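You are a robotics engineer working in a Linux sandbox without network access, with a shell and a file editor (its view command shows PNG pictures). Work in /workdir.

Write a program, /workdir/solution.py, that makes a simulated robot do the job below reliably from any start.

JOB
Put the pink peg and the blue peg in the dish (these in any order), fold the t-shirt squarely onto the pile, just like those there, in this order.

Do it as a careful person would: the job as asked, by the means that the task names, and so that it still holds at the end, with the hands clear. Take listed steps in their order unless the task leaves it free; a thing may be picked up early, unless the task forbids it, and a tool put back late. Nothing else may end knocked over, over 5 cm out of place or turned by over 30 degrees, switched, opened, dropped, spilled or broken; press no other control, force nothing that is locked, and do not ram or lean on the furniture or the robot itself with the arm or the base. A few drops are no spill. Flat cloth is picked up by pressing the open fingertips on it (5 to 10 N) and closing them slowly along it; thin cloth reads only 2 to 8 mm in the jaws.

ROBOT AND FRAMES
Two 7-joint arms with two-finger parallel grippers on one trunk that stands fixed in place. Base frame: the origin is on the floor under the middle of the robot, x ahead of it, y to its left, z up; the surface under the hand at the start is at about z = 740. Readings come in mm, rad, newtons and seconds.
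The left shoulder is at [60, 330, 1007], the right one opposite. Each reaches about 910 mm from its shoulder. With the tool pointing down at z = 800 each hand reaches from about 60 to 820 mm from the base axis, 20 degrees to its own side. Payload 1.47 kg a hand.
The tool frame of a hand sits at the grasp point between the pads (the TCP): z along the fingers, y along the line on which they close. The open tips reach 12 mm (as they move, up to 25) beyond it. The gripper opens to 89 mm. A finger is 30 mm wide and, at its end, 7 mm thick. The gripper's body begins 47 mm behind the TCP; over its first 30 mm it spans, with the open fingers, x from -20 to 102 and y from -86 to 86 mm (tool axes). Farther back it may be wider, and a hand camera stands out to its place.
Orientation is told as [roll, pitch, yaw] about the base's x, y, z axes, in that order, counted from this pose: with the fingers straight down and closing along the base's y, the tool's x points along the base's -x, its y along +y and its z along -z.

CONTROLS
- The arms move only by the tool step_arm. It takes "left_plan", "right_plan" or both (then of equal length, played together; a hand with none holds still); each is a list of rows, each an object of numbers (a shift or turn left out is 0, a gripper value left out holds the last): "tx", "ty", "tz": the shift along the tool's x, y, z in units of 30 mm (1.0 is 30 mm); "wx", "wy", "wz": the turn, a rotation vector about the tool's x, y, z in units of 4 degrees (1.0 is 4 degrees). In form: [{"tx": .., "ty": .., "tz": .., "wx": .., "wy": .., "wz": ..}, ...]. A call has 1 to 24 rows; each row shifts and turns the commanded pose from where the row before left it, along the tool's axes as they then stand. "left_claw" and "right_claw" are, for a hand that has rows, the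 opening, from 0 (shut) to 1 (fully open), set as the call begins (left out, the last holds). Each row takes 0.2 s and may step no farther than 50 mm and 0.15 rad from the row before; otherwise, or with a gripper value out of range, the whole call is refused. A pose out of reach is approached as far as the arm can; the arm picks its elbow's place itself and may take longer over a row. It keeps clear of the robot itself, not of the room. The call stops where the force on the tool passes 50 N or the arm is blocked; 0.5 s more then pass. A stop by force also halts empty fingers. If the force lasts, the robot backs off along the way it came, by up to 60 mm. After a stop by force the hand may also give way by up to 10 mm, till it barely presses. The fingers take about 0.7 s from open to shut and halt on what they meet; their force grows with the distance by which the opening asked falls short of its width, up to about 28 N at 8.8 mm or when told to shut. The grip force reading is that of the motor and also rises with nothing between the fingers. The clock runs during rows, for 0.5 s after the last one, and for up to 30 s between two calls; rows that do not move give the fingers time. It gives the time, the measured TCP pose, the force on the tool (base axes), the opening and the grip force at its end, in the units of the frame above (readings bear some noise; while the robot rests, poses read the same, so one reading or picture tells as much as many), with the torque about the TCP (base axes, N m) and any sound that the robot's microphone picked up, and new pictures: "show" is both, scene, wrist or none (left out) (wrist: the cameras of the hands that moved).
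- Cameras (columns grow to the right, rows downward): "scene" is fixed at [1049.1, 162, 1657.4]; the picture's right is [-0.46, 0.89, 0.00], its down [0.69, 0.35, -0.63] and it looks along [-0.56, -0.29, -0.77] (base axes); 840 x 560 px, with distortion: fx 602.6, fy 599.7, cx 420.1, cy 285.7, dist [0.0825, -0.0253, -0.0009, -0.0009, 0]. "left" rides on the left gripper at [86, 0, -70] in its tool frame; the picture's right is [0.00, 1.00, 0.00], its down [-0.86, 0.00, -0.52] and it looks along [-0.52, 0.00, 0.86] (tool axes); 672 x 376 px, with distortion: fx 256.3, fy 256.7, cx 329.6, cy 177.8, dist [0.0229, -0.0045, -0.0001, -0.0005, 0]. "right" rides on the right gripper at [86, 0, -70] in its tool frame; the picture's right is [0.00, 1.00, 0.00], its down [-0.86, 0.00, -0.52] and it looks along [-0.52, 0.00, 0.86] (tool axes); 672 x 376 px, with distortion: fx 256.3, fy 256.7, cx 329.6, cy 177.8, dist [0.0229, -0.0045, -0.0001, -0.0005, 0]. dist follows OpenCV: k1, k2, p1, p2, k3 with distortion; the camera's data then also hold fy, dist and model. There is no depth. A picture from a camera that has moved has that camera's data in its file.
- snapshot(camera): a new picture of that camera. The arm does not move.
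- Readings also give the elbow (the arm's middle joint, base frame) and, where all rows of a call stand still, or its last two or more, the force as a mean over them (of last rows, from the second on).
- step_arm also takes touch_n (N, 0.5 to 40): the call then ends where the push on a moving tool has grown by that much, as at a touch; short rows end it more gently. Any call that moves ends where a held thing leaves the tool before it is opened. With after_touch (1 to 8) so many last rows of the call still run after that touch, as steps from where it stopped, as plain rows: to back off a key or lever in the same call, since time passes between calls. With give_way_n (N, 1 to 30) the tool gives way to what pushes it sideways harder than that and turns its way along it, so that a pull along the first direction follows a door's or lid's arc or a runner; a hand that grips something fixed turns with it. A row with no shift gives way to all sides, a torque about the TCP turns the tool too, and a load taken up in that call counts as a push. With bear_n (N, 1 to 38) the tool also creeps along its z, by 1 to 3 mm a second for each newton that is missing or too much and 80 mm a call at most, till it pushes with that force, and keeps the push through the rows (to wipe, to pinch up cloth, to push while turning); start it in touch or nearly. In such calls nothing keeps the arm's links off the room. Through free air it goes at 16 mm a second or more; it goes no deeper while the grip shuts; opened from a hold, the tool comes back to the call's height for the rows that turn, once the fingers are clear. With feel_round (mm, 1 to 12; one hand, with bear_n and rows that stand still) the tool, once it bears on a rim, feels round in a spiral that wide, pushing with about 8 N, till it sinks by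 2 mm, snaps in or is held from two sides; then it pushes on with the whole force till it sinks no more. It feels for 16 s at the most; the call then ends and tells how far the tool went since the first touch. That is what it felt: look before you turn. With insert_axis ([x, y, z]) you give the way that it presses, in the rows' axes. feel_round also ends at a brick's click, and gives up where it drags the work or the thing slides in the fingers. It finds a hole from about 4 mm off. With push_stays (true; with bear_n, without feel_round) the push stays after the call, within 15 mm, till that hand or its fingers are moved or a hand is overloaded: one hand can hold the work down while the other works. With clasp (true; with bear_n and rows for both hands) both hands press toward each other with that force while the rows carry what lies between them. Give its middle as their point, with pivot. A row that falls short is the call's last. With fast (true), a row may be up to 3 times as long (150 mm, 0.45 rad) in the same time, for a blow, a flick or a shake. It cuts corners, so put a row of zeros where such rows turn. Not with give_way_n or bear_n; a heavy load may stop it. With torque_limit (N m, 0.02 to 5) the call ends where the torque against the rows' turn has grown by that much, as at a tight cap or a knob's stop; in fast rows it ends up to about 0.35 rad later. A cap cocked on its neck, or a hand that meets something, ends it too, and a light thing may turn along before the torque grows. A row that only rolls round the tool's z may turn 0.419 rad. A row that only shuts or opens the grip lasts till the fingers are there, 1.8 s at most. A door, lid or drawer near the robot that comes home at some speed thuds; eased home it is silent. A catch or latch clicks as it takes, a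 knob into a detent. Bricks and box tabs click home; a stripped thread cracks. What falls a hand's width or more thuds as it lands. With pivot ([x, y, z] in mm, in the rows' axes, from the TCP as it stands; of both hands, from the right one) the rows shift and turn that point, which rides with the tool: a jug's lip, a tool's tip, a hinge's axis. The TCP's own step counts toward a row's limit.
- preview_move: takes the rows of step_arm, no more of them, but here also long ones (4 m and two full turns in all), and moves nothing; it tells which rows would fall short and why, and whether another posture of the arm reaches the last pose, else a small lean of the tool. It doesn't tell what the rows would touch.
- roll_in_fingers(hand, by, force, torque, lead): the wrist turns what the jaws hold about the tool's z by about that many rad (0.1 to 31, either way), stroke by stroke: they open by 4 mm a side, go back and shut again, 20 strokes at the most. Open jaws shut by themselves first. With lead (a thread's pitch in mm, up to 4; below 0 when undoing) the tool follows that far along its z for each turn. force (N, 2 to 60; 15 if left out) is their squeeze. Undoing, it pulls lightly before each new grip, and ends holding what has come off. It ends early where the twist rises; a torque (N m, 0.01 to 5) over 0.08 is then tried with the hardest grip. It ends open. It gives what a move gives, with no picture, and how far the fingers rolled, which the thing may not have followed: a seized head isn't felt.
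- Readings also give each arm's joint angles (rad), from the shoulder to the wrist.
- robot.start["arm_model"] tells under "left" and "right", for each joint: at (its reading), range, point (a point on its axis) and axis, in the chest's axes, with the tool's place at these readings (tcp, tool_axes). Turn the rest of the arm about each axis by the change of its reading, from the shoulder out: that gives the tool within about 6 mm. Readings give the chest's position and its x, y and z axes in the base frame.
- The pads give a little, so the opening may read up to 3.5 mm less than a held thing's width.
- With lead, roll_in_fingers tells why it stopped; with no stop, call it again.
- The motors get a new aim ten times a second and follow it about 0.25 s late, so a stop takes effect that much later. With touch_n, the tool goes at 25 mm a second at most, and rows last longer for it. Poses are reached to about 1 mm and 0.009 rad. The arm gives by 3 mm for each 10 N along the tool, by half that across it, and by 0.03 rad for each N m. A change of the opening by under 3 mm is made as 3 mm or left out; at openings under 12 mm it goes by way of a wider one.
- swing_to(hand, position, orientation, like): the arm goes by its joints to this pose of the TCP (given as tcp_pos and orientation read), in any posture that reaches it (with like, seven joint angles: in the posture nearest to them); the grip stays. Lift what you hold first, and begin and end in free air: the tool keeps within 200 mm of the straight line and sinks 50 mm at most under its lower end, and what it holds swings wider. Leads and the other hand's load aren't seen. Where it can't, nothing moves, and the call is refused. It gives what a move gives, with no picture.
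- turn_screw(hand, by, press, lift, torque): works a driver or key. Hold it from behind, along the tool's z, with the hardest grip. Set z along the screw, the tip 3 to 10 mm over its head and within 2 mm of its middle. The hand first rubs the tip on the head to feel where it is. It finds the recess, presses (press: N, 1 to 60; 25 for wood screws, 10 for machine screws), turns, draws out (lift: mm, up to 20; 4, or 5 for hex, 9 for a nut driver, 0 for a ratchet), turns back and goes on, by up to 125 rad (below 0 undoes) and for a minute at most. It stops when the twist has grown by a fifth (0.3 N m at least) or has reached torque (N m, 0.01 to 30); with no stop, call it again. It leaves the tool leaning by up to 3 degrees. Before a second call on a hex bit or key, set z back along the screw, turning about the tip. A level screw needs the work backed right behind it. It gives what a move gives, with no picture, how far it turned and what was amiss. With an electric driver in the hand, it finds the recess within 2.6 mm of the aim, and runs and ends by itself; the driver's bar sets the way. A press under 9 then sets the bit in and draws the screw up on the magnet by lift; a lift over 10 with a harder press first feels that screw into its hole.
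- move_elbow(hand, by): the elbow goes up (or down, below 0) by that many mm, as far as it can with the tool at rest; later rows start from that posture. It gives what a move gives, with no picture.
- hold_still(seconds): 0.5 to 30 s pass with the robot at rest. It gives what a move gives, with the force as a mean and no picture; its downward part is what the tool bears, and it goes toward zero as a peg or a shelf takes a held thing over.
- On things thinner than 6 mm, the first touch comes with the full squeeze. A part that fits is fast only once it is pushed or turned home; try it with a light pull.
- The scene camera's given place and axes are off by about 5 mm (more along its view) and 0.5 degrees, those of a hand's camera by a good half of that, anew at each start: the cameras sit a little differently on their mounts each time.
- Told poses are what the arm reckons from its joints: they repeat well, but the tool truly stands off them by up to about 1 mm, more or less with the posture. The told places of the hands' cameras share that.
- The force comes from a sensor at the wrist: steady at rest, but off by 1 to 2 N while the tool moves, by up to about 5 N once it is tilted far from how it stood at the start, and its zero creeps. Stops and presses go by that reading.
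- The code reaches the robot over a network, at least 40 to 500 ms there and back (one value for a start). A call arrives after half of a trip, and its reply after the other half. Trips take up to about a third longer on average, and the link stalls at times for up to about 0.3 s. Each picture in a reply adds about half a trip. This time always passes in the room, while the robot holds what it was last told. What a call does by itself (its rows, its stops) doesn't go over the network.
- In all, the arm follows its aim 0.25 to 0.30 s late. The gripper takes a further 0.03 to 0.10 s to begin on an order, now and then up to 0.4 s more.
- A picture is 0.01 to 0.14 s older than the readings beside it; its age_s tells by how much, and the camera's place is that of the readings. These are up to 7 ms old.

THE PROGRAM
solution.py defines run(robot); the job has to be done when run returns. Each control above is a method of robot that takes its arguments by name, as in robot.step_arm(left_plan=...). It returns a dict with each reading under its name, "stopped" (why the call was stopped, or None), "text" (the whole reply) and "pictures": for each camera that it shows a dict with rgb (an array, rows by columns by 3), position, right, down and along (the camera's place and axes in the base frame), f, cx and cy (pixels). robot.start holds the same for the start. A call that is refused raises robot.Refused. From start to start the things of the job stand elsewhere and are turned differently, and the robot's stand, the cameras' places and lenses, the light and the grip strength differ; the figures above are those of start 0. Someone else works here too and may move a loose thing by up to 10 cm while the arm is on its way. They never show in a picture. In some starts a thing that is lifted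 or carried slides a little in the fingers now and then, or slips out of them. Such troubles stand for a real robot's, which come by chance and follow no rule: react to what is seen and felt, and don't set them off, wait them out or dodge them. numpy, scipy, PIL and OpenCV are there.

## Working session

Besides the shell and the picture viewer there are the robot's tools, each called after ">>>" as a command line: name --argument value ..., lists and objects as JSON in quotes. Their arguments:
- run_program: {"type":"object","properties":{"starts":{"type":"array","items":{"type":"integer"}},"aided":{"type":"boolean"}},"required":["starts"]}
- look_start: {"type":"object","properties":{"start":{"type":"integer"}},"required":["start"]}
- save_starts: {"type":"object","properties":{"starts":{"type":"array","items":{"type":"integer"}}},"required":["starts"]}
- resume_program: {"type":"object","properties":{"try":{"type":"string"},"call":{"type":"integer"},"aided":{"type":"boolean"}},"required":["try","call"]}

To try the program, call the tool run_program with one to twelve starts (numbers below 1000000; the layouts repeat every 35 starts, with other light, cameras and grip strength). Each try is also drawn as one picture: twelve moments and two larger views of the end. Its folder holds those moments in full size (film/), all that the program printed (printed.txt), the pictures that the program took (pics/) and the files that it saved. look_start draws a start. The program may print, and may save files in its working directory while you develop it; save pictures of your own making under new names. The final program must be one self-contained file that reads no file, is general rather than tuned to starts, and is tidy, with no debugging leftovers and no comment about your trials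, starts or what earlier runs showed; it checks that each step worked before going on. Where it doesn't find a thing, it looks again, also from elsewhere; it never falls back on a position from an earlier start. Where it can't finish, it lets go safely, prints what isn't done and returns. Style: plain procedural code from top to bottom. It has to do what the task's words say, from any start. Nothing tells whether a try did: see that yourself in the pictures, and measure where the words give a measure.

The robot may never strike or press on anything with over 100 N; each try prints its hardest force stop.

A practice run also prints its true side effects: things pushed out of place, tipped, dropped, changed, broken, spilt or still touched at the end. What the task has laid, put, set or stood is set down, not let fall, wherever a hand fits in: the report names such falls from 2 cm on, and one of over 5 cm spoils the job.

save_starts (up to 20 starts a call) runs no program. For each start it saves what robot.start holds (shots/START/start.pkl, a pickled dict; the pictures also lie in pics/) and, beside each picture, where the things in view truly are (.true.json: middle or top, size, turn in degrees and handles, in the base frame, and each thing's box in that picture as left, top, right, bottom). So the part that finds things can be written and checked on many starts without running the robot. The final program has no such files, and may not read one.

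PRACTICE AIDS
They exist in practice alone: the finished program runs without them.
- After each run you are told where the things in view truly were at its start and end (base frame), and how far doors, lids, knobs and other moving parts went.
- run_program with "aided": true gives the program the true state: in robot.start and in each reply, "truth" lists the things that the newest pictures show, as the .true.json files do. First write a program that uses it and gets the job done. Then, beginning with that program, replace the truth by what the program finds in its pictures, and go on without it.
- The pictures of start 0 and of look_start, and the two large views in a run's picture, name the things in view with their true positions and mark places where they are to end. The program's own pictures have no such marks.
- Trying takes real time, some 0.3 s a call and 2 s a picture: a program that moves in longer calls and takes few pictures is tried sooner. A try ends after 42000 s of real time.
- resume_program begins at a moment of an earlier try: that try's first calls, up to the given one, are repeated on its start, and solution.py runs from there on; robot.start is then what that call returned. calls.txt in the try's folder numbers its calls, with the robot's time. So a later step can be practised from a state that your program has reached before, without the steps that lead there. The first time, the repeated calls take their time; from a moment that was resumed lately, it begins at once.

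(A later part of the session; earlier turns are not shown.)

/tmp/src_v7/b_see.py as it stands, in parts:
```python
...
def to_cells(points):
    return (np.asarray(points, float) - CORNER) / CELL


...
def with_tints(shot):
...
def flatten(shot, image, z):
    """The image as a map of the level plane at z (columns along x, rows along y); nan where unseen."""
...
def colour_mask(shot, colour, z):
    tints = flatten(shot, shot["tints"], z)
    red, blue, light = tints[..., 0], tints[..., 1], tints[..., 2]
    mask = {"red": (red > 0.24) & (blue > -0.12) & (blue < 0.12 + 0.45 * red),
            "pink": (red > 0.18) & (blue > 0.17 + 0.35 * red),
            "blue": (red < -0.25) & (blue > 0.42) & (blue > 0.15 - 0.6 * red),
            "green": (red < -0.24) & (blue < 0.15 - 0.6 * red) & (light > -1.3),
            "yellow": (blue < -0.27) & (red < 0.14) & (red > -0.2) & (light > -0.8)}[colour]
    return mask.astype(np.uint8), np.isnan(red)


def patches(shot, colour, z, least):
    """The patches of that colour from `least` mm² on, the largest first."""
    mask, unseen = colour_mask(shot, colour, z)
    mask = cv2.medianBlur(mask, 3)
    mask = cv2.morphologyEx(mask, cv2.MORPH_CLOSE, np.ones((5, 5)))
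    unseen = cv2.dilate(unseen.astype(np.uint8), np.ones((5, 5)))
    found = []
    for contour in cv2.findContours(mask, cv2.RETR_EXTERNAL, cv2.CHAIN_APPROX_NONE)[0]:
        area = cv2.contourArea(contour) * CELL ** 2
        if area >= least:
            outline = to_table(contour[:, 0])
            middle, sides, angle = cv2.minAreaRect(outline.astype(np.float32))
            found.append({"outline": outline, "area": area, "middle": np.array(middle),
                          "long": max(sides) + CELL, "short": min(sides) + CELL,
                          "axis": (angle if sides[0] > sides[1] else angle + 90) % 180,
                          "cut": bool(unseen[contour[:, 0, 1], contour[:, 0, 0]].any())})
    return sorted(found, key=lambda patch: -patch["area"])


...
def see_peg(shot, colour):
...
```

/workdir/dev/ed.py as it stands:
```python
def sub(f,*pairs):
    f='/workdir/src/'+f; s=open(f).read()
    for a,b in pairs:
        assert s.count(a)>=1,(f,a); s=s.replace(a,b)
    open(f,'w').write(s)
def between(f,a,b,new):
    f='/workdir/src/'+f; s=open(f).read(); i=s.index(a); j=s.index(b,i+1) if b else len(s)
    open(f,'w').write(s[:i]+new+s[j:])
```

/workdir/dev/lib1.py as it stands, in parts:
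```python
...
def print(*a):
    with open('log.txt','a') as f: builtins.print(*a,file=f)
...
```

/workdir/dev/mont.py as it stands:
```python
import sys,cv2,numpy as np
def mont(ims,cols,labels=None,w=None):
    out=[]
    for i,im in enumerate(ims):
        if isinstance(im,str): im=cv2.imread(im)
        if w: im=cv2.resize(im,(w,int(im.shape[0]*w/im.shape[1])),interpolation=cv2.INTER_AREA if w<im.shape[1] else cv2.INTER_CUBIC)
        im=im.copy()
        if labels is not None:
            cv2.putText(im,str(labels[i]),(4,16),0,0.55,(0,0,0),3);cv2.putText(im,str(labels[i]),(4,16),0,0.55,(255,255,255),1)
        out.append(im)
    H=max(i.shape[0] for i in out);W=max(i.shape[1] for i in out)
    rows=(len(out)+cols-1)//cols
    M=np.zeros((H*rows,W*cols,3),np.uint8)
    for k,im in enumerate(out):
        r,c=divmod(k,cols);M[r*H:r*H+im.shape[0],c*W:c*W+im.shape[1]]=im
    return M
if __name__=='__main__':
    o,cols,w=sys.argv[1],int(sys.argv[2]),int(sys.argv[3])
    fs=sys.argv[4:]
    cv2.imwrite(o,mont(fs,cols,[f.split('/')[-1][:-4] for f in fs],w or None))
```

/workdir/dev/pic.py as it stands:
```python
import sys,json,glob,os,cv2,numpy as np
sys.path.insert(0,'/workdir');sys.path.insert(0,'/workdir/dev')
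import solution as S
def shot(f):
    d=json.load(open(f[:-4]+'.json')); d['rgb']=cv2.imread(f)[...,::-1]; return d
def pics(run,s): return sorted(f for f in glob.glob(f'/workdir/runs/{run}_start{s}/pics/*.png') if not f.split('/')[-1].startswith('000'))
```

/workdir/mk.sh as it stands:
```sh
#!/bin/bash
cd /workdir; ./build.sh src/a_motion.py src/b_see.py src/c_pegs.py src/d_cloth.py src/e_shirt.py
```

View /workdir/viz/a.jpg

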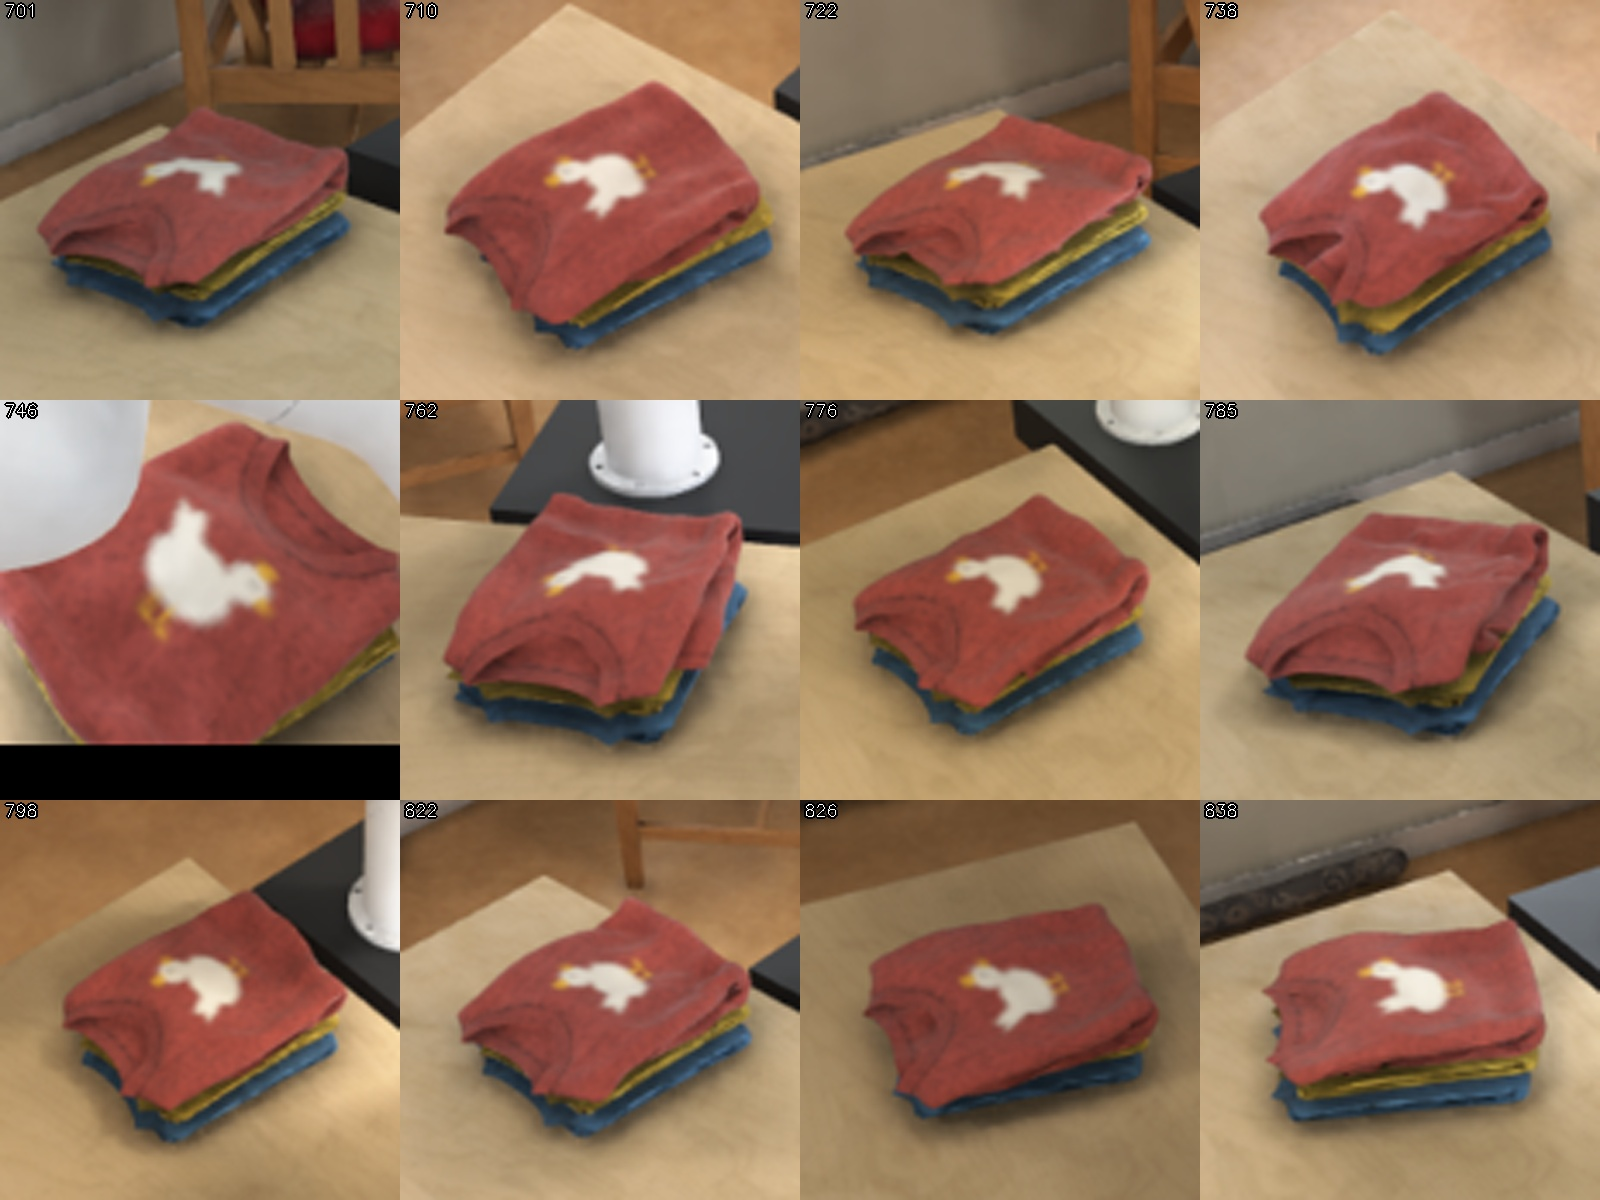

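```bash
cd /workdir && cat > dev/hang.py <<'E'
import sys,glob;sys.path.insert(0,'/workdir/dev')
from mont import *
run=sys.argv[1]; ims=[];lab=[]
for s in sys.argv[2:]:
    im=cv2.imread(f'/workdir/runs/{run}_start{s}/y_hang.png'); I=im.astype(int)
    m=((I[...,2]-I[...,1]>45)&(I[...,2]-I[...,0]>45)&(I[...,0]-I[...,1]>-15)).astype('u1')
    m[:im.shape[0]//8]=0
    n,l,st,ce=cv2.connectedComponentsWithStats(cv2.morphologyEx(m,cv2.MORPH_CLOSE,np.ones((5,5)))); k=1+st[1:,4].argmax(); cx,cy=map(int,ce[k])
    r=im.shape[1]//9
    im=cv2.copyMakeBorder(im,r,r,r,r,0)[cy:cy+2*r,cx:cx+2*r]
    ims.append(cv2.resize(im,(300,300),interpolation=cv2.INTER_CUBIC));lab.append(s)
cv2.imwrite('/workdir/viz/a.jpg',mont(ims,4,lab,300))
E
rm -f viz/a.jpg; python dev/hang.py 016 701 710 722 738 746 762 776 785 798 822 826 838; cat dev/collar.py | head -40; for s in 710 762; do grep -E "^(FLAT|HELD|SIDE|STRIP|PACKET|LOOK)" runs/016_start$s/log.txt | cut -c1-220; done
```

```text
import sys,re,ast,glob;sys.path.insert(0,'/workdir/dev')
from pic import *
exec(open('/workdir/dev/widen.py').read().split('for run in')[0])
for run in sys.argv[1:]:
  for d in sorted(glob.glob(f'/workdir/runs/{run}_start*')):
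    s=int(d.split('start')[-1])
    L=open(d+'/log.txt').read().split('\n'); P=pics(run,s)
    looks=[(l.split()[1],P[sum('PIC' in l for l in L[:i])-1]) for i,l in enumerate(L) if l.startswith('LOOK')]
    fl=[p for t,p in looks if t=='flat'][-1]
    o=S.see_shirt(S.with_tints(shot(fl)))['outline']
    m=re.match(r'FLAT (\[.*?\]) (\S+)',[l for l in L if l.startswith('FLAT')][-1]); fr=(np.array(ast.literal_eval(m[1])),float(m[2]))
    out=[]
    for p in [fl]+[p for t,p in looks if t.startswith('side')]:
        A=S.seen_from(fr,S.see_shirt(S.with_tints(shot(p)),745)['outline']); t=tips(A)
        sp=S.spans(A,1,[t[0]+45,t[0]+240])
        out.append('c%3d (%3d %3d|%3d %3d)'%(t[1],-sp[0,0],sp[0,1],-sp[1,0],sp[1,1]))
    print(run,'%3d'%s,*out)
LOOK heap 1 [[628, -509, 741], [701, -518, 741], [731, -631, 741], [672, -436, 741]] [782, -566, 745] 0.2 851.0
LOOK drag 2 [[551, -286, 742], [620, -263, 742], [709, -359, 749], [574, -41, 754]] [726, -205, 742] 0.4 804.0
LOOK F 3 [[637, 135, 752], [585, -171, 742], [318, -219, 743], [398, 214, 769]] [454, -11, 746] 0.6 781.0
FLAT [616.0, -18.3] -11.1 287.3 [365.2, 316.5, 314.6, 311.8, 310.2, 313.8, 310.6, 309.5]
LOOK flat 4 [[701, 102, 749], [698, -218, 742], [403, -221, 741], [401, 128, 753]] [281, -65, 742] 0.9 777.0
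FLAT [701.0, -57.5] -0.7 428.7 [322.1, 318.1, 318.1, 320.1, 318.1, 320.0, 318.1, 318.1]
LOOK held 5 [[702, 100, 750], [664, -186, 760], [404, -113, 765], [401, 128, 753]] [282, -66, 742] 0.7 797.0
HELD -1 [96, 96, 96, 94, 94, 96, 96, 94, 94, 93, 93, 93, 93]
LOOK sider2 6 [[702, 100, 750], [661, -180, 761], [402, -98, 763], [401, 128, 753]] [282, -65, 742] 0.7 777.0
SIDE -1 2 True [-98.4, 187.5] [487.9, -54.9] -0.7 [116, 177, 200, 158, 159, 158, 159] [87, 86, 85, 85, 96, 109, 124] 777.0
LOOK sider3 7 [[702, 104, 745], [683, -72, 755], [406, -103, 763], [401, 128, 753]] [282, -65, 742] 0.7 777.0
SIDE -1 3 True [180.4, 112.6] [487.9, -54.9] -0.7 [114, 177, 198, 158, 157, 158, 159] [85, 86, 89, 91, 92, 87, 82] 777.0
LOOK held 8 [[668, 102, 745], [683, -71, 756], [406, -103, 763], [417, -9, 772]] [283, -64, 742] 0.6 803.0
HELD 1 [95, 93, 93, 93, 93, 93, 93, 91, 91, 92, 92, 92, 92]
LOOK sidel2 9 [[654, 93, 746], [683, -71, 756], [398, -111, 763], [417, -27, 757]] [283, -64, 742] 0.5 779.0
SIDE 1 2 True [-58.4, 191.5] [487.9, -54.9] -0.7 [90, 87, 84, 84, 87, 114, 135] [85, 88, 89, 93, 92, 87, 82] 779.0
LOOK sidel3 10 [[690, -57, 764], [688, -83, 756], [402, -109, 764], [427, -25, 756]] [290, -56, 742] 0.5 778.0
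SIDE 1 3 True [168.2, 131.7] [487.9, -56.9] -3.7 [87, 87, 83, 79, 71, 75, 72] [87, 89, 91, 93, 93, 89, 83] 778.0
STRIP [487.4, -64.2] -7.0 -207.2 228.1 91.8 -61.7 [217.5, 223.9]
LOOK fold 11 [[332, -27, 746], [322, -60, 744], [409, -114, 752], [439, -26, 758]] [316, -58, 742] 0.3 779.0
PACKET [487.9, -59.8] -5.9 215.1 [179.3, 179.5, 177.3, 177.3, 179.5] PILE [387.0, -454.5] -16.4 [387.0, -454.0, 771.0] -108.0
LOOK pile 12 [[462, -453, 790], [437, -521, 791], [392, -524, 801], [398, -426, 803]] [494, -506, 777] 0.3 819.0
LOOK heap 1 [[554, -377, 741], [627, -372, 741], [679, -476, 741], [582, -297, 741]] [716, -402, 745] 0.2 851.0
LOOK drag 2 [[532, -284, 742], [595, -268, 742], [677, -358, 746], [571, -47, 750]] [680, -235, 746] 0.3 812.0
LOOK F 3 [[657, 186, 755], [614, -115, 746], [349, -157, 748], [383, 292, 755]] [463, 58, 746] 0.7 775.0
FLAT [638.6, 35.4] -9.2 310.1 [322.9, 322.5, 322.2, 323.6, 322.5, 322.2, 319.9, 310.1]
LOOK flat 4 [[695, 240, 751], [697, -69, 744], [393, -94, 741], [396, 254, 747]] [275, 77, 742] 0.9 774.0
FLAT [697.0, 84.2] 0.3 442.2 [324.0, 322.0, 322.0, 324.0, 324.0, 324.0, 324.0, 324.0]
LOOK held 5 [[695, 239, 751], [700, -17, 762], [389, 24, 767], [396, 254, 747]] [277, 76, 742] 0.8 793.0
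HELD -1 [106, 106, 108, 106, 106, 104, 102, 102, 104, 102, 104, 104, 104]
LOOK sider2 6 [[695, 239, 751], [700, 16, 752], [390, 62, 760], [396, 254, 747]] [277, 76, 742] 0.8 780.0
SIDE -1 2 False [-97.1, 198.5] [482.8, 83.0] 0.3 [129, 193, 201, 160, 160, 162, 161] [86, 90, 90, 93, 97, 103, 106] 780.0
LOOK held 7 [[664, 238, 748], [700, 18, 752], [390, 63, 760], [396, 99, 774]] [278, 80, 742] 0.6 807.0
HELD 1 [89, 91, 91, 91, 93, 93, 93, 93, 93, 93, 91, 91, 93]
LOOK sidel2 8 [[656, 232, 748], [700, 18, 752], [392, 62, 760], [399, 89, 758]] [278, 80, 742] 0.6 783.0
SIDE 1 2 True [-91.1, 197.1] [482.8, 83.0] 0.3 [83, 85, 85, 84, 88, 106, 145] [84, 90, 90, 93, 97, 103, 104] 783.0
LOOK sidel3 9 [[689, 84, 765], [702, 14, 752], [396, 64, 760], [408, 91, 757]] [283, 88, 742] 0.5 783.0
SIDE 1 3 True [175.1, 133.2] [482.8, 81.0] 0.3 [91, 89, 87, 80, 74, 66, 59] [76, 86, 88, 93, 99, 103, 106] 783.0
STRIP [482.8, 74.5] -4.3 -213.4 225.3 84.8 -83.9 [214.2, 219.7]
LOOK fold 10 [[306, 94, 744], [281, 49, 752], [404, 60, 759], [412, 92, 757]] [297, 85, 742] 0.2 783.0
PACKET [483.1, 77.6] -2.3 218.3 [170.3, 176.3, 180.3, 184.2, 180.3] PILE [346.5, -294.6] -5.9 [349.0, -295.0, 771.0] -97.0
LOOK pile 11 [[420, -232, 785], [408, -371, 797], [345, -318, 793], [343, -274, 796]] [447, -311, 783] 0.3 820.0
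```

View /workdir/viz/a.jpg

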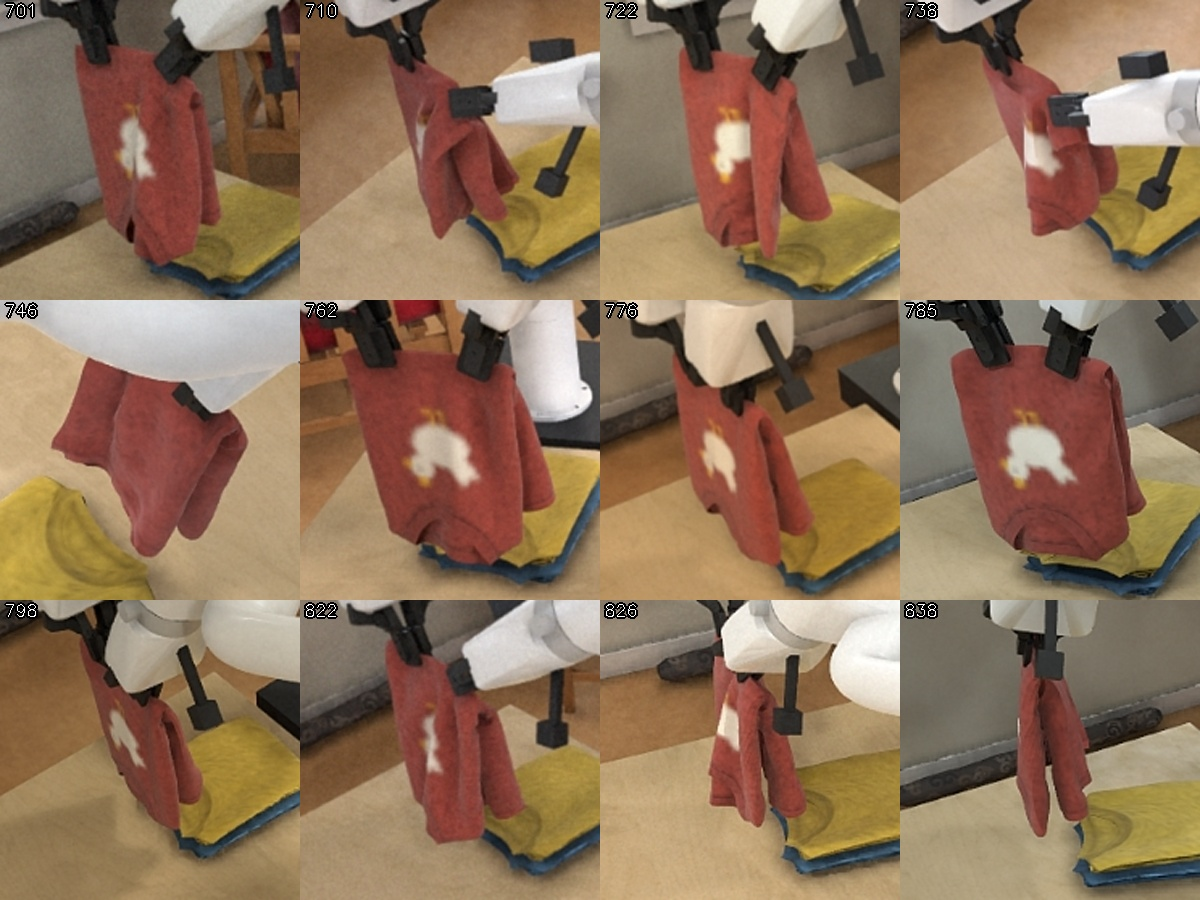

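```bash
cd /workdir && cat dev/pic.py | head -40; python - <<'E'
import sys;sys.path.insert(0,'/workdir/dev')
from pic import *
from mont import *
P=pics('016',822)
ims=[]
for p in P[4:13]:
    sh=S.with_tints(shot(p)); pg=S.see_peg(sh,'blue')
    print(p[-14:],np.round(sh['position']),np.round(sh['along'],2),None if pg is None else (pg['middle'].round(),round(pg['axis']),round(pg['long']),round(pg['short'])))
    ims.append(cv2.imread(p if p.endswith('png') else p+'.png'))
cv2.imwrite('viz/a.jpg',mont(ims[3:9],3,[str(i) for i in range(6)],500))
E
sed -n 24,36p runs/016_start822/calls.txt | cut -c1-300
```

```text
import sys,json,glob,os,cv2,numpy as np
sys.path.insert(0,'/workdir');sys.path.insert(0,'/workdir/dev')
import solution as S
def shot(f):
    d=json.load(open(f[:-4]+'.json')); d['rgb']=cv2.imread(f)[...,::-1]; return d
def pics(run,s): return sorted(f for f in glob.glob(f'/workdir/runs/{run}_start{s}/pics/*.png') if not f.split('/')[-1].startswith('000'))
s/026_left.png [ 519.  216. 1324.] [-0. -0. -1.] (array([274., 224.]), 119, 100, 23)
s/027_left.png [ 519.  216. 1324.] [-0. -0. -1.] (array([274., 224.]), 119, 100, 23)
s/028_left.png [ 519.  216. 1324.] [-0. -0. -1.] (array([274., 224.]), 119, 100, 23)
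s/029_left.png [ 519.  216. 1324.] [-0. -0. -1.] (array([274., 224.]), 119, 100, 22)
s/032_left.png [330. 127. 943.] [-0.31  0.54 -0.78] (array([162., 225.]), 90, 116, 26)
s/035_left.png [162.  68. 913.] [-0.    0.83 -0.56] (array([270., 223.]), 119, 103, 30)
s/037_left.png [328. 122. 939.] [-0.32  0.58 -0.75] (array([162., 225.]), 90, 124, 26)
s/039_left.png [163.  69. 913.] [ 0.    0.83 -0.56] (array([270., 223.]), 119, 104, 31)
s/043_left.png [ 518.  213. 1324.] [-0.  0. -1.] (array([274., 224.]), 119, 100, 23)
24 32.0 s snapshot
25 33.5 s step_arm
26 35.4 s swing_to
27 35.5 s snapshot
28 37.2 s swing_to
29 37.4 s snapshot
30 39.0 s swing_to
31 39.2 s snapshot
32 40.9 s swing_to
33 41.0 s snapshot
34 43.2 s swing_to
35 44.5 s step_arm
36 44.7 s snapshot
```

View /workdir/viz/a.jpg

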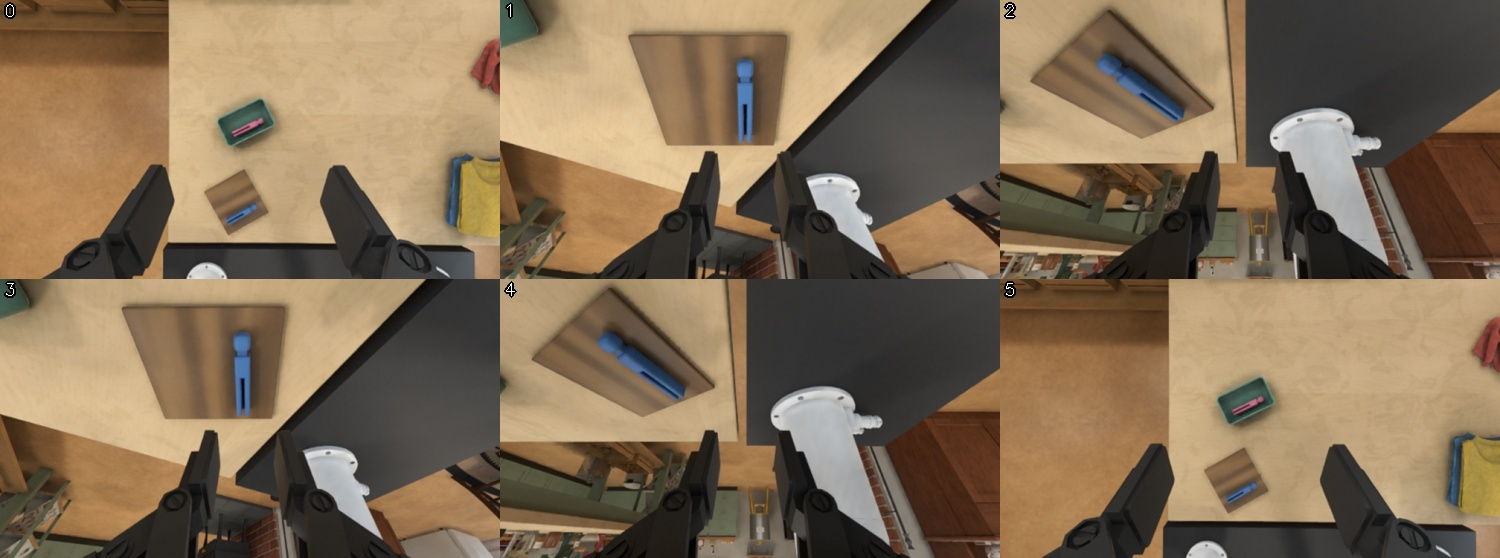

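```bash
cd /workdir && python - <<'E'
import sys;sys.path.insert(0,'/workdir/dev')
from pic import *
import collections
out=collections.defaultdict(list)
for run in ('014','015','016'):
  for d in sorted(glob.glob(f'runs/{run}_start*')):
    s=int(d.split('start')[-1])
    for p in pics(run,s)[:12]:
        sh=S.with_tints(shot(p)); T=S.flatten(sh,sh['tints'],756)
        for col in ('blue','pink'):
            for pa in S.patches(sh,col,756,500):
                if 70<pa['long']<135 and pa['short']<36 and not pa['cut']:
                    m=np.zeros(T.shape[:2],'u1'); cv2.fillPoly(m,[S.to_cells(pa['outline']).astype('i4')],1)
                    t=np.nanmedian(T[m>0],axis=0)
                    kind='edge' if pa['middle'][0]<215 else 'peg' if pa['middle'][1]>100 else 'other'
                    out[col,kind].append([*t,pa['long'],pa['short'],pa['middle'][0]])
for k,v in out.items():
    print(k,len(v)); print(np.percentile(v,[0,5,50,95,100],axis=0).round(2))
E
```

```text
('blue', 'peg') 386
[[-6.7000e-01  5.3000e-01 -8.3000e-01  8.3130e+01  1.7210e+01  2.6115e+02]
 [-5.4000e-01  5.6000e-01 -7.1000e-01  9.6580e+01  1.8020e+01  2.7421e+02]
 [-4.8000e-01  5.8000e-01 -5.2000e-01  9.9180e+01  2.0270e+01  3.5162e+02]
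 [-4.3000e-01  6.2000e-01 -4.1000e-01  1.0523e+02  2.4810e+01  5.6907e+02]
 [-4.1000e-01  7.8000e-01 -1.4000e-01  1.1115e+02  3.0780e+01  6.2729e+02]]
('pink', 'peg') 340
[[ 2.5000e-01  4.1000e-01 -7.8000e-01  7.0730e+01  1.6800e+01  2.6400e+02]
 [ 3.0000e-01  4.1000e-01 -6.4000e-01  9.3960e+01  1.7430e+01  2.8285e+02]
 [ 3.3000e-01  4.3000e-01 -4.9000e-01  9.8910e+01  1.9640e+01  4.8101e+02]
 [ 3.9000e-01  4.6000e-01 -3.6000e-01  1.0422e+02  2.3680e+01  5.7284e+02]
 [ 4.2000e-01  6.2000e-01 -5.0000e-02  1.0933e+02  2.5480e+01  6.0109e+02]]
('pink', 'other') 4
[[ 3.4000e-01  4.4000e-01 -5.8000e-01  9.7880e+01  1.8120e+01  4.6941e+02]
 [ 3.4000e-01  4.5000e-01 -5.8000e-01  9.7880e+01  1.8160e+01  4.6943e+02]
 [ 3.5000e-01  4.5000e-01 -5.7000e-01  9.8590e+01  1.8400e+01  4.6956e+02]
 [ 3.5000e-01  4.6000e-01 -5.6000e-01  9.9580e+01  1.8510e+01  4.6958e+02]
 [ 3.5000e-01  4.6000e-01 -5.6000e-01  9.9630e+01  1.8530e+01  4.6958e+02]]
('blue', 'other') 18
[[ -0.47   0.43  -1.5   78.43  21.23 315.96]
 [ -0.45   0.43  -1.08  89.06  21.23 316.76]
 [ -0.44   0.43  -0.79 110.69  22.23 366.55]
 [ -0.43   0.45  -0.77 123.59  24.09 427.72]
 [ -0.43   0.45  -0.77 132.24  25.57 428.8 ]]
('blue', 'edge') 4
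[[ -0.27   0.43  -0.9  110.    24.   161.  ]
 [ -0.27   0.43  -0.9  110.9   24.3  161.15]
 [ -0.27   0.44  -0.8  116.    26.   162.  ]
 [ -0.27   0.44  -0.7  122.8   26.   162.  ]
 [ -0.27   0.44  -0.7  124.    26.   162.  ]]
```

```bash
cd /workdir && PYTHONPATH=dev python - <<'E'
from ed import *
sub('b_see.py',('"blue": (red < -0.25) & (blue > 0.42) & (blue > 0.15 - 0.6 * red),','"blue": (red < -0.3) & (blue > 0.46) & (blue > 0.15 - 0.6 * red),'),
("""    unseen = cv2.dilate(unseen.astype(np.uint8), np.ones((5, 5)))
""","""    unseen = cv2.dilate(unseen.astype(np.uint8), np.ones((5, 5)), borderValue=1)
"""))
E
./mk.sh; python - <<'E'
import sys;sys.path.insert(0,'/workdir/dev')
from pic import *
import collections
out=collections.defaultdict(list)
for run in ('014','015','016'):
  for d in sorted(glob.glob(f'runs/{run}_start*')):
    s=int(d.split('start')[-1])
    for p in pics(run,s)[:12]:
        sh=S.with_tints(shot(p))
        for col in ('blue',):
            for pa in S.patches(sh,col,756,500):
                if 70<pa['long']<135 and pa['short']<36 and not pa['cut']:
                    kind='edge' if pa['middle'][0]<215 else 'peg' if pa['middle'][1]>100 else 'other'
                    out[col,kind].append([pa['long'],pa['short'],pa['middle'][0]])
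for k,v in out.items():
    print(k,len(v)); print(np.percentile(v,[0,5,50,95,100],axis=0).round(0))
E
python dev/collar.py 016
```

```text
built
('blue', 'peg') 391
[[ 80.  16. 261.]
 [ 95.  17. 274.]
 [ 98.  19. 352.]
 [104.  24. 569.]
 [127.  30. 627.]]
('blue', 'other') 84
[[ 70.  16. 264.]
 [ 73.  16. 284.]
 [106.  21. 340.]
 [126.  24. 429.]
 [133.  31. 450.]]
016 701 c -7 (150 140|161 160) c -7 ( 90 144| 89 160) c-13 ( 93 144| 85 160) c -9 ( 91  78| 85  90) c  1 ( 87  86| 87  83)
016 710 c-13 (155 138|158 159) c-15 ( 85 138| 90 159) c-15 ( 85 138| 92 159) c-11 ( 85  90| 92  85) c -5 ( 81  96| 96  69)
016 722 c -7 (148 150|161 161) c -7 ( 84 150| 93 161) c -7 ( 84 150| 85 161) c -2 ( 82  86| 85  95) c  2 ( 82  86| 87  83)
016 738 c-15 (149 138|159 161) c-16 ( 93 142|101 161) c-14 ( 93 138| 89 157) c -8 ( 93  88| 91  76) c  2 ( 89  94| 95  72)
016 746 c -4 (148 153|158 159) c -4 ( 88 155|102 157) c -4 ( 88 151| 80 155) c -2 ( 90  79| 82  85) c  4 ( 84  87| 82  73)
016 762 c -6 (152 147|161 160) c -6 ( 88 145| 95 160) c -4 ( 84  83| 93  86) c  6 ( 80  89| 97  76)
016 776 c -4 (149 137|160 160) c -4 ( 81 140| 89 160) c -4 ( 80 137| 82 159) c -5 ( 81  92| 82  91) c -5 ( 81  92| 86  85)
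016 785 c -5 (147 137|160 159) c -6 ( 86 139| 92 160) c -9 ( 87 139| 86 161) c -5 ( 87  89| 85  91) c -1 ( 83  96| 89  79)
016 798 c -8 (154 139|158 157) c -6 ( 84 137| 88 157) c -6 ( 86 133| 80 155) c -6 ( 88  89| 82  89) c  4 ( 82  95| 86  77)
016 822 c -4 (151 138|160 161) c -6 ( 85 142| 88 161) c -4 ( 85 138| 82 159) c -2 ( 85  96| 83  91)
016 826 c -2 (144 131|160 161) c  2 ( 90 130|100 161) c -3 ( 91 129| 91 160) c -2 ( 91  86| 91  85) c 12 ( 84  95| 94  74)
016 838 c -2 (153 147|157 158) c  0 ( 94 147|101 158) c -4 ( 94 147| 88 158) c  0 ( 93  90| 88  88) c  9 ( 87 100| 94  76)
```

```bash
cd /workdir && for s in 701 710 722 738 746 762 776 785 798 822 826 838; do n=$(grep -n PACKET runs/016_start$s/log.txt | head -1 | cut -d: -f1); echo -n "$s $(sed -n ${n}p runs/016_start$s/log.txt | grep -o 'PILE [^]]*] [^ ]*') "; tail -n +$n runs/016_start$s/log.txt | grep -B1 -A1 -m1 snap | grep -o '^#[0-9]*\|[lr] \[[^]]*\]' | tr '\n' ' '; grep -B1 PACKET runs/016_start$s/log.txt | head -0; echo; done; grep -B8 -A3 PACKET runs/016_start762/log.txt | cut -c1-120; sed -n 140,165p runs/016_start762/calls.txt | tr '\n' ';'; python - <<'E'
import sys;sys.path.insert(0,'/workdir/dev')
from pic import *
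n=0
for run in ('015','016'):
  for d in sorted(glob.glob(f'runs/{run}_start*')):
    s=int(d.split('start')[-1])
    for p in pics(run,s):
        sh=S.with_tints(shot(p)); n+=1
        for col in ('blue','pink'):
            pa=S.see_peg(sh,col)
            if pa and (pa['middle'][1]<100 or pa['middle'][0]<240): print(p,col,pa['middle'].round(),round(pa['long']),round(pa['short']))
print(n)
E
```

```text
701 PILE [383.0, -435.8] 3.7 #177 l [498, -367, 1051, 94, 19, -40] r [512, -478, 1052, -86, -1, 11] #178 #179 l [291, -389, 828, 94, 2, -16] r [298, -492, 828, -86, -1, 11] 
710 PILE [387.0, -454.5] -16.4 #177 l [512, -426, 1044, 73, 30, -66] r [497, -538, 1054, -106, 3, 10] #178 #179 l [316, -378, 826, 74, -1, -16] r [288, -477, 827, -107, 3, 11] 
722 PILE [345.7, -432.8] 14.0 #177 l [451, -347, 1053, 104, 14, -30] r [481, -451, 1052, -76, -3, 11] #178 #179 l [250, -403, 830, 95, 4, -16] r [273, -505, 829, -76, -3, 10] 
738 PILE [381.6, -489.7] -4.8 #177 l [497, -435, 1042, 85, 30, -65] r [501, -550, 1054, -94, 1, 11] #178 #179 l [303, -426, 829, 85, 4, -26] r [292, -533, 827, -95, 1, 11] 
746 PILE [330.6, -392.4] -1.2 #231 l [455, -337, 1054, 89, 11, -30] r [456, -445, 1053, -91, 0, 11] #232 #233 l [244, -339, 830, 89, 0, -11] r [243, -442, 828, -91, -4, 13] 
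762 PILE [346.5, -294.6] -5.9 #166 l [477, -254, 1054, 84, 6, -21] r [469, -358, 1053, -96, 1, 11] #167 #168 l [261, -234, 828, 84, -1, -11] r [257, -335, 828, -96, -17, 11] 
776 PILE [393.5, -106.1] 4.8 #179 l [515, -52, 1054, 95, 2, -18] r [523, -138, 1055, -85, -1, 18] #180 #181 l [302, -70, 830, 95, 2, -18] r [309, -156, 828, -85, -1, 18] 
785 PILE [455.6, -320.1] 31.4 #180 l [542, -217, 1052, 121, 13, -19] r [587, -289, 1053, -59, -9, 15] #181 #182 l [358, -330, 830, 104, 10, -16] r [401, -402, 828, -59, -9, 16] 
798 PILE [328.6, -325.1] -3.5 #179 l [454, -287, 1054, 86, 3, -24] r [451, -375, 1052, -93, 1, 18] #180 #181 l [244, -279, 828, 86, -1, -18] r [244, -363, 828, -94, -11, 20] 
822 PILE [335.6, -472.5] -2.9 #212 l [462, -424, 1047, 87, 18, -53] r [465, -520, 1053, -93, 1, 18] #213 #214 l [244, -425, 829, 87, 0, -21] r [241, -510, 829, -93, 1, 18] 
826 PILE [452.1, -339.2] -4.6 #180 l [573, -300, 1053, 85, 16, -39] r [572, -392, 1054, -95, 2, 18] #181 #182 l [369, -289, 829, 85, -1, -18] r [361, -375, 828, -94, 1, 18] 
838 PILE [373.7, -278.2] -21.1 #179 l [504, -279, 1054, 69, 4, -31] r [477, -363, 1054, -111, 6, 17] #180 #181 l [306, -206, 828, 69, -7, -17] r [283, -285, 828, -111, -11, 13] 
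#151 snap t=255.6 real=1  PIC
LOOK fold 10 [[306, 94, 744], [281, 49, 752], [404, 60, 759], [412, 92, 757]] [297, 85, 742] 0.2 783.0
#152 swin t=258.3 real=5  
#153 swin t=263.6 real=11  
#154 step t=265.7 real=4 r [290, -295, 1220, 0, 31, 0] F[0.3, 0.4, 0.1] w88.9  
#155 snap t=265.7 real=1  PIC
#156 swin t=270.3 real=9  
#157 snap t=270.3 real=1  PIC
PACKET [483.1, 77.6] -2.3 218.3 [170.3, 176.3, 180.3, 184.2, 180.3] PILE [346.5, -294.6] -5.9 [349.0, -295.0, 771.0] -97
#158 swin t=273.8 real=8  
#159 swin t=276.6 real=6  
#160 step t=278.1 real=3 l [488, 129, 810, 87, -1, -11] F[0.1, 0.0, 0.2] w43.9 r [484, 28, 810, -92, 1, 11] F[0.7, 0.6, 
140 234.7 s step_arm;141 236.8 s step_arm;142 238.8 s step_arm;143 239.6 s step_arm;144 240.9 s step_arm;145 245.3 s step_arm;146 246.3 s step_arm;147 248.2 s step_arm;148 252.5 s swing_to;149 254.3 s swing_to;150 255.6 s step_arm;151 255.7 s snapshot;152 258.3 s swing_to;153 263.6 s swing_to;154 265.7 s step_arm;155 265.8 s snapshot;156 270.3 s swing_to;157 270.4 s snapshot;158 273.8 s swing_to;159 276.6 s swing_to;160 278.1 s step_arm;161 280.7 s step_arm;162 283.4 s step_arm;163 284.2 s step_arm;164 286.1 s step_arm;165 288.9 s step_arm;/workdir/runs/015_start446/pics/042_left.png blue [264.  -5.] 79 31
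846
```

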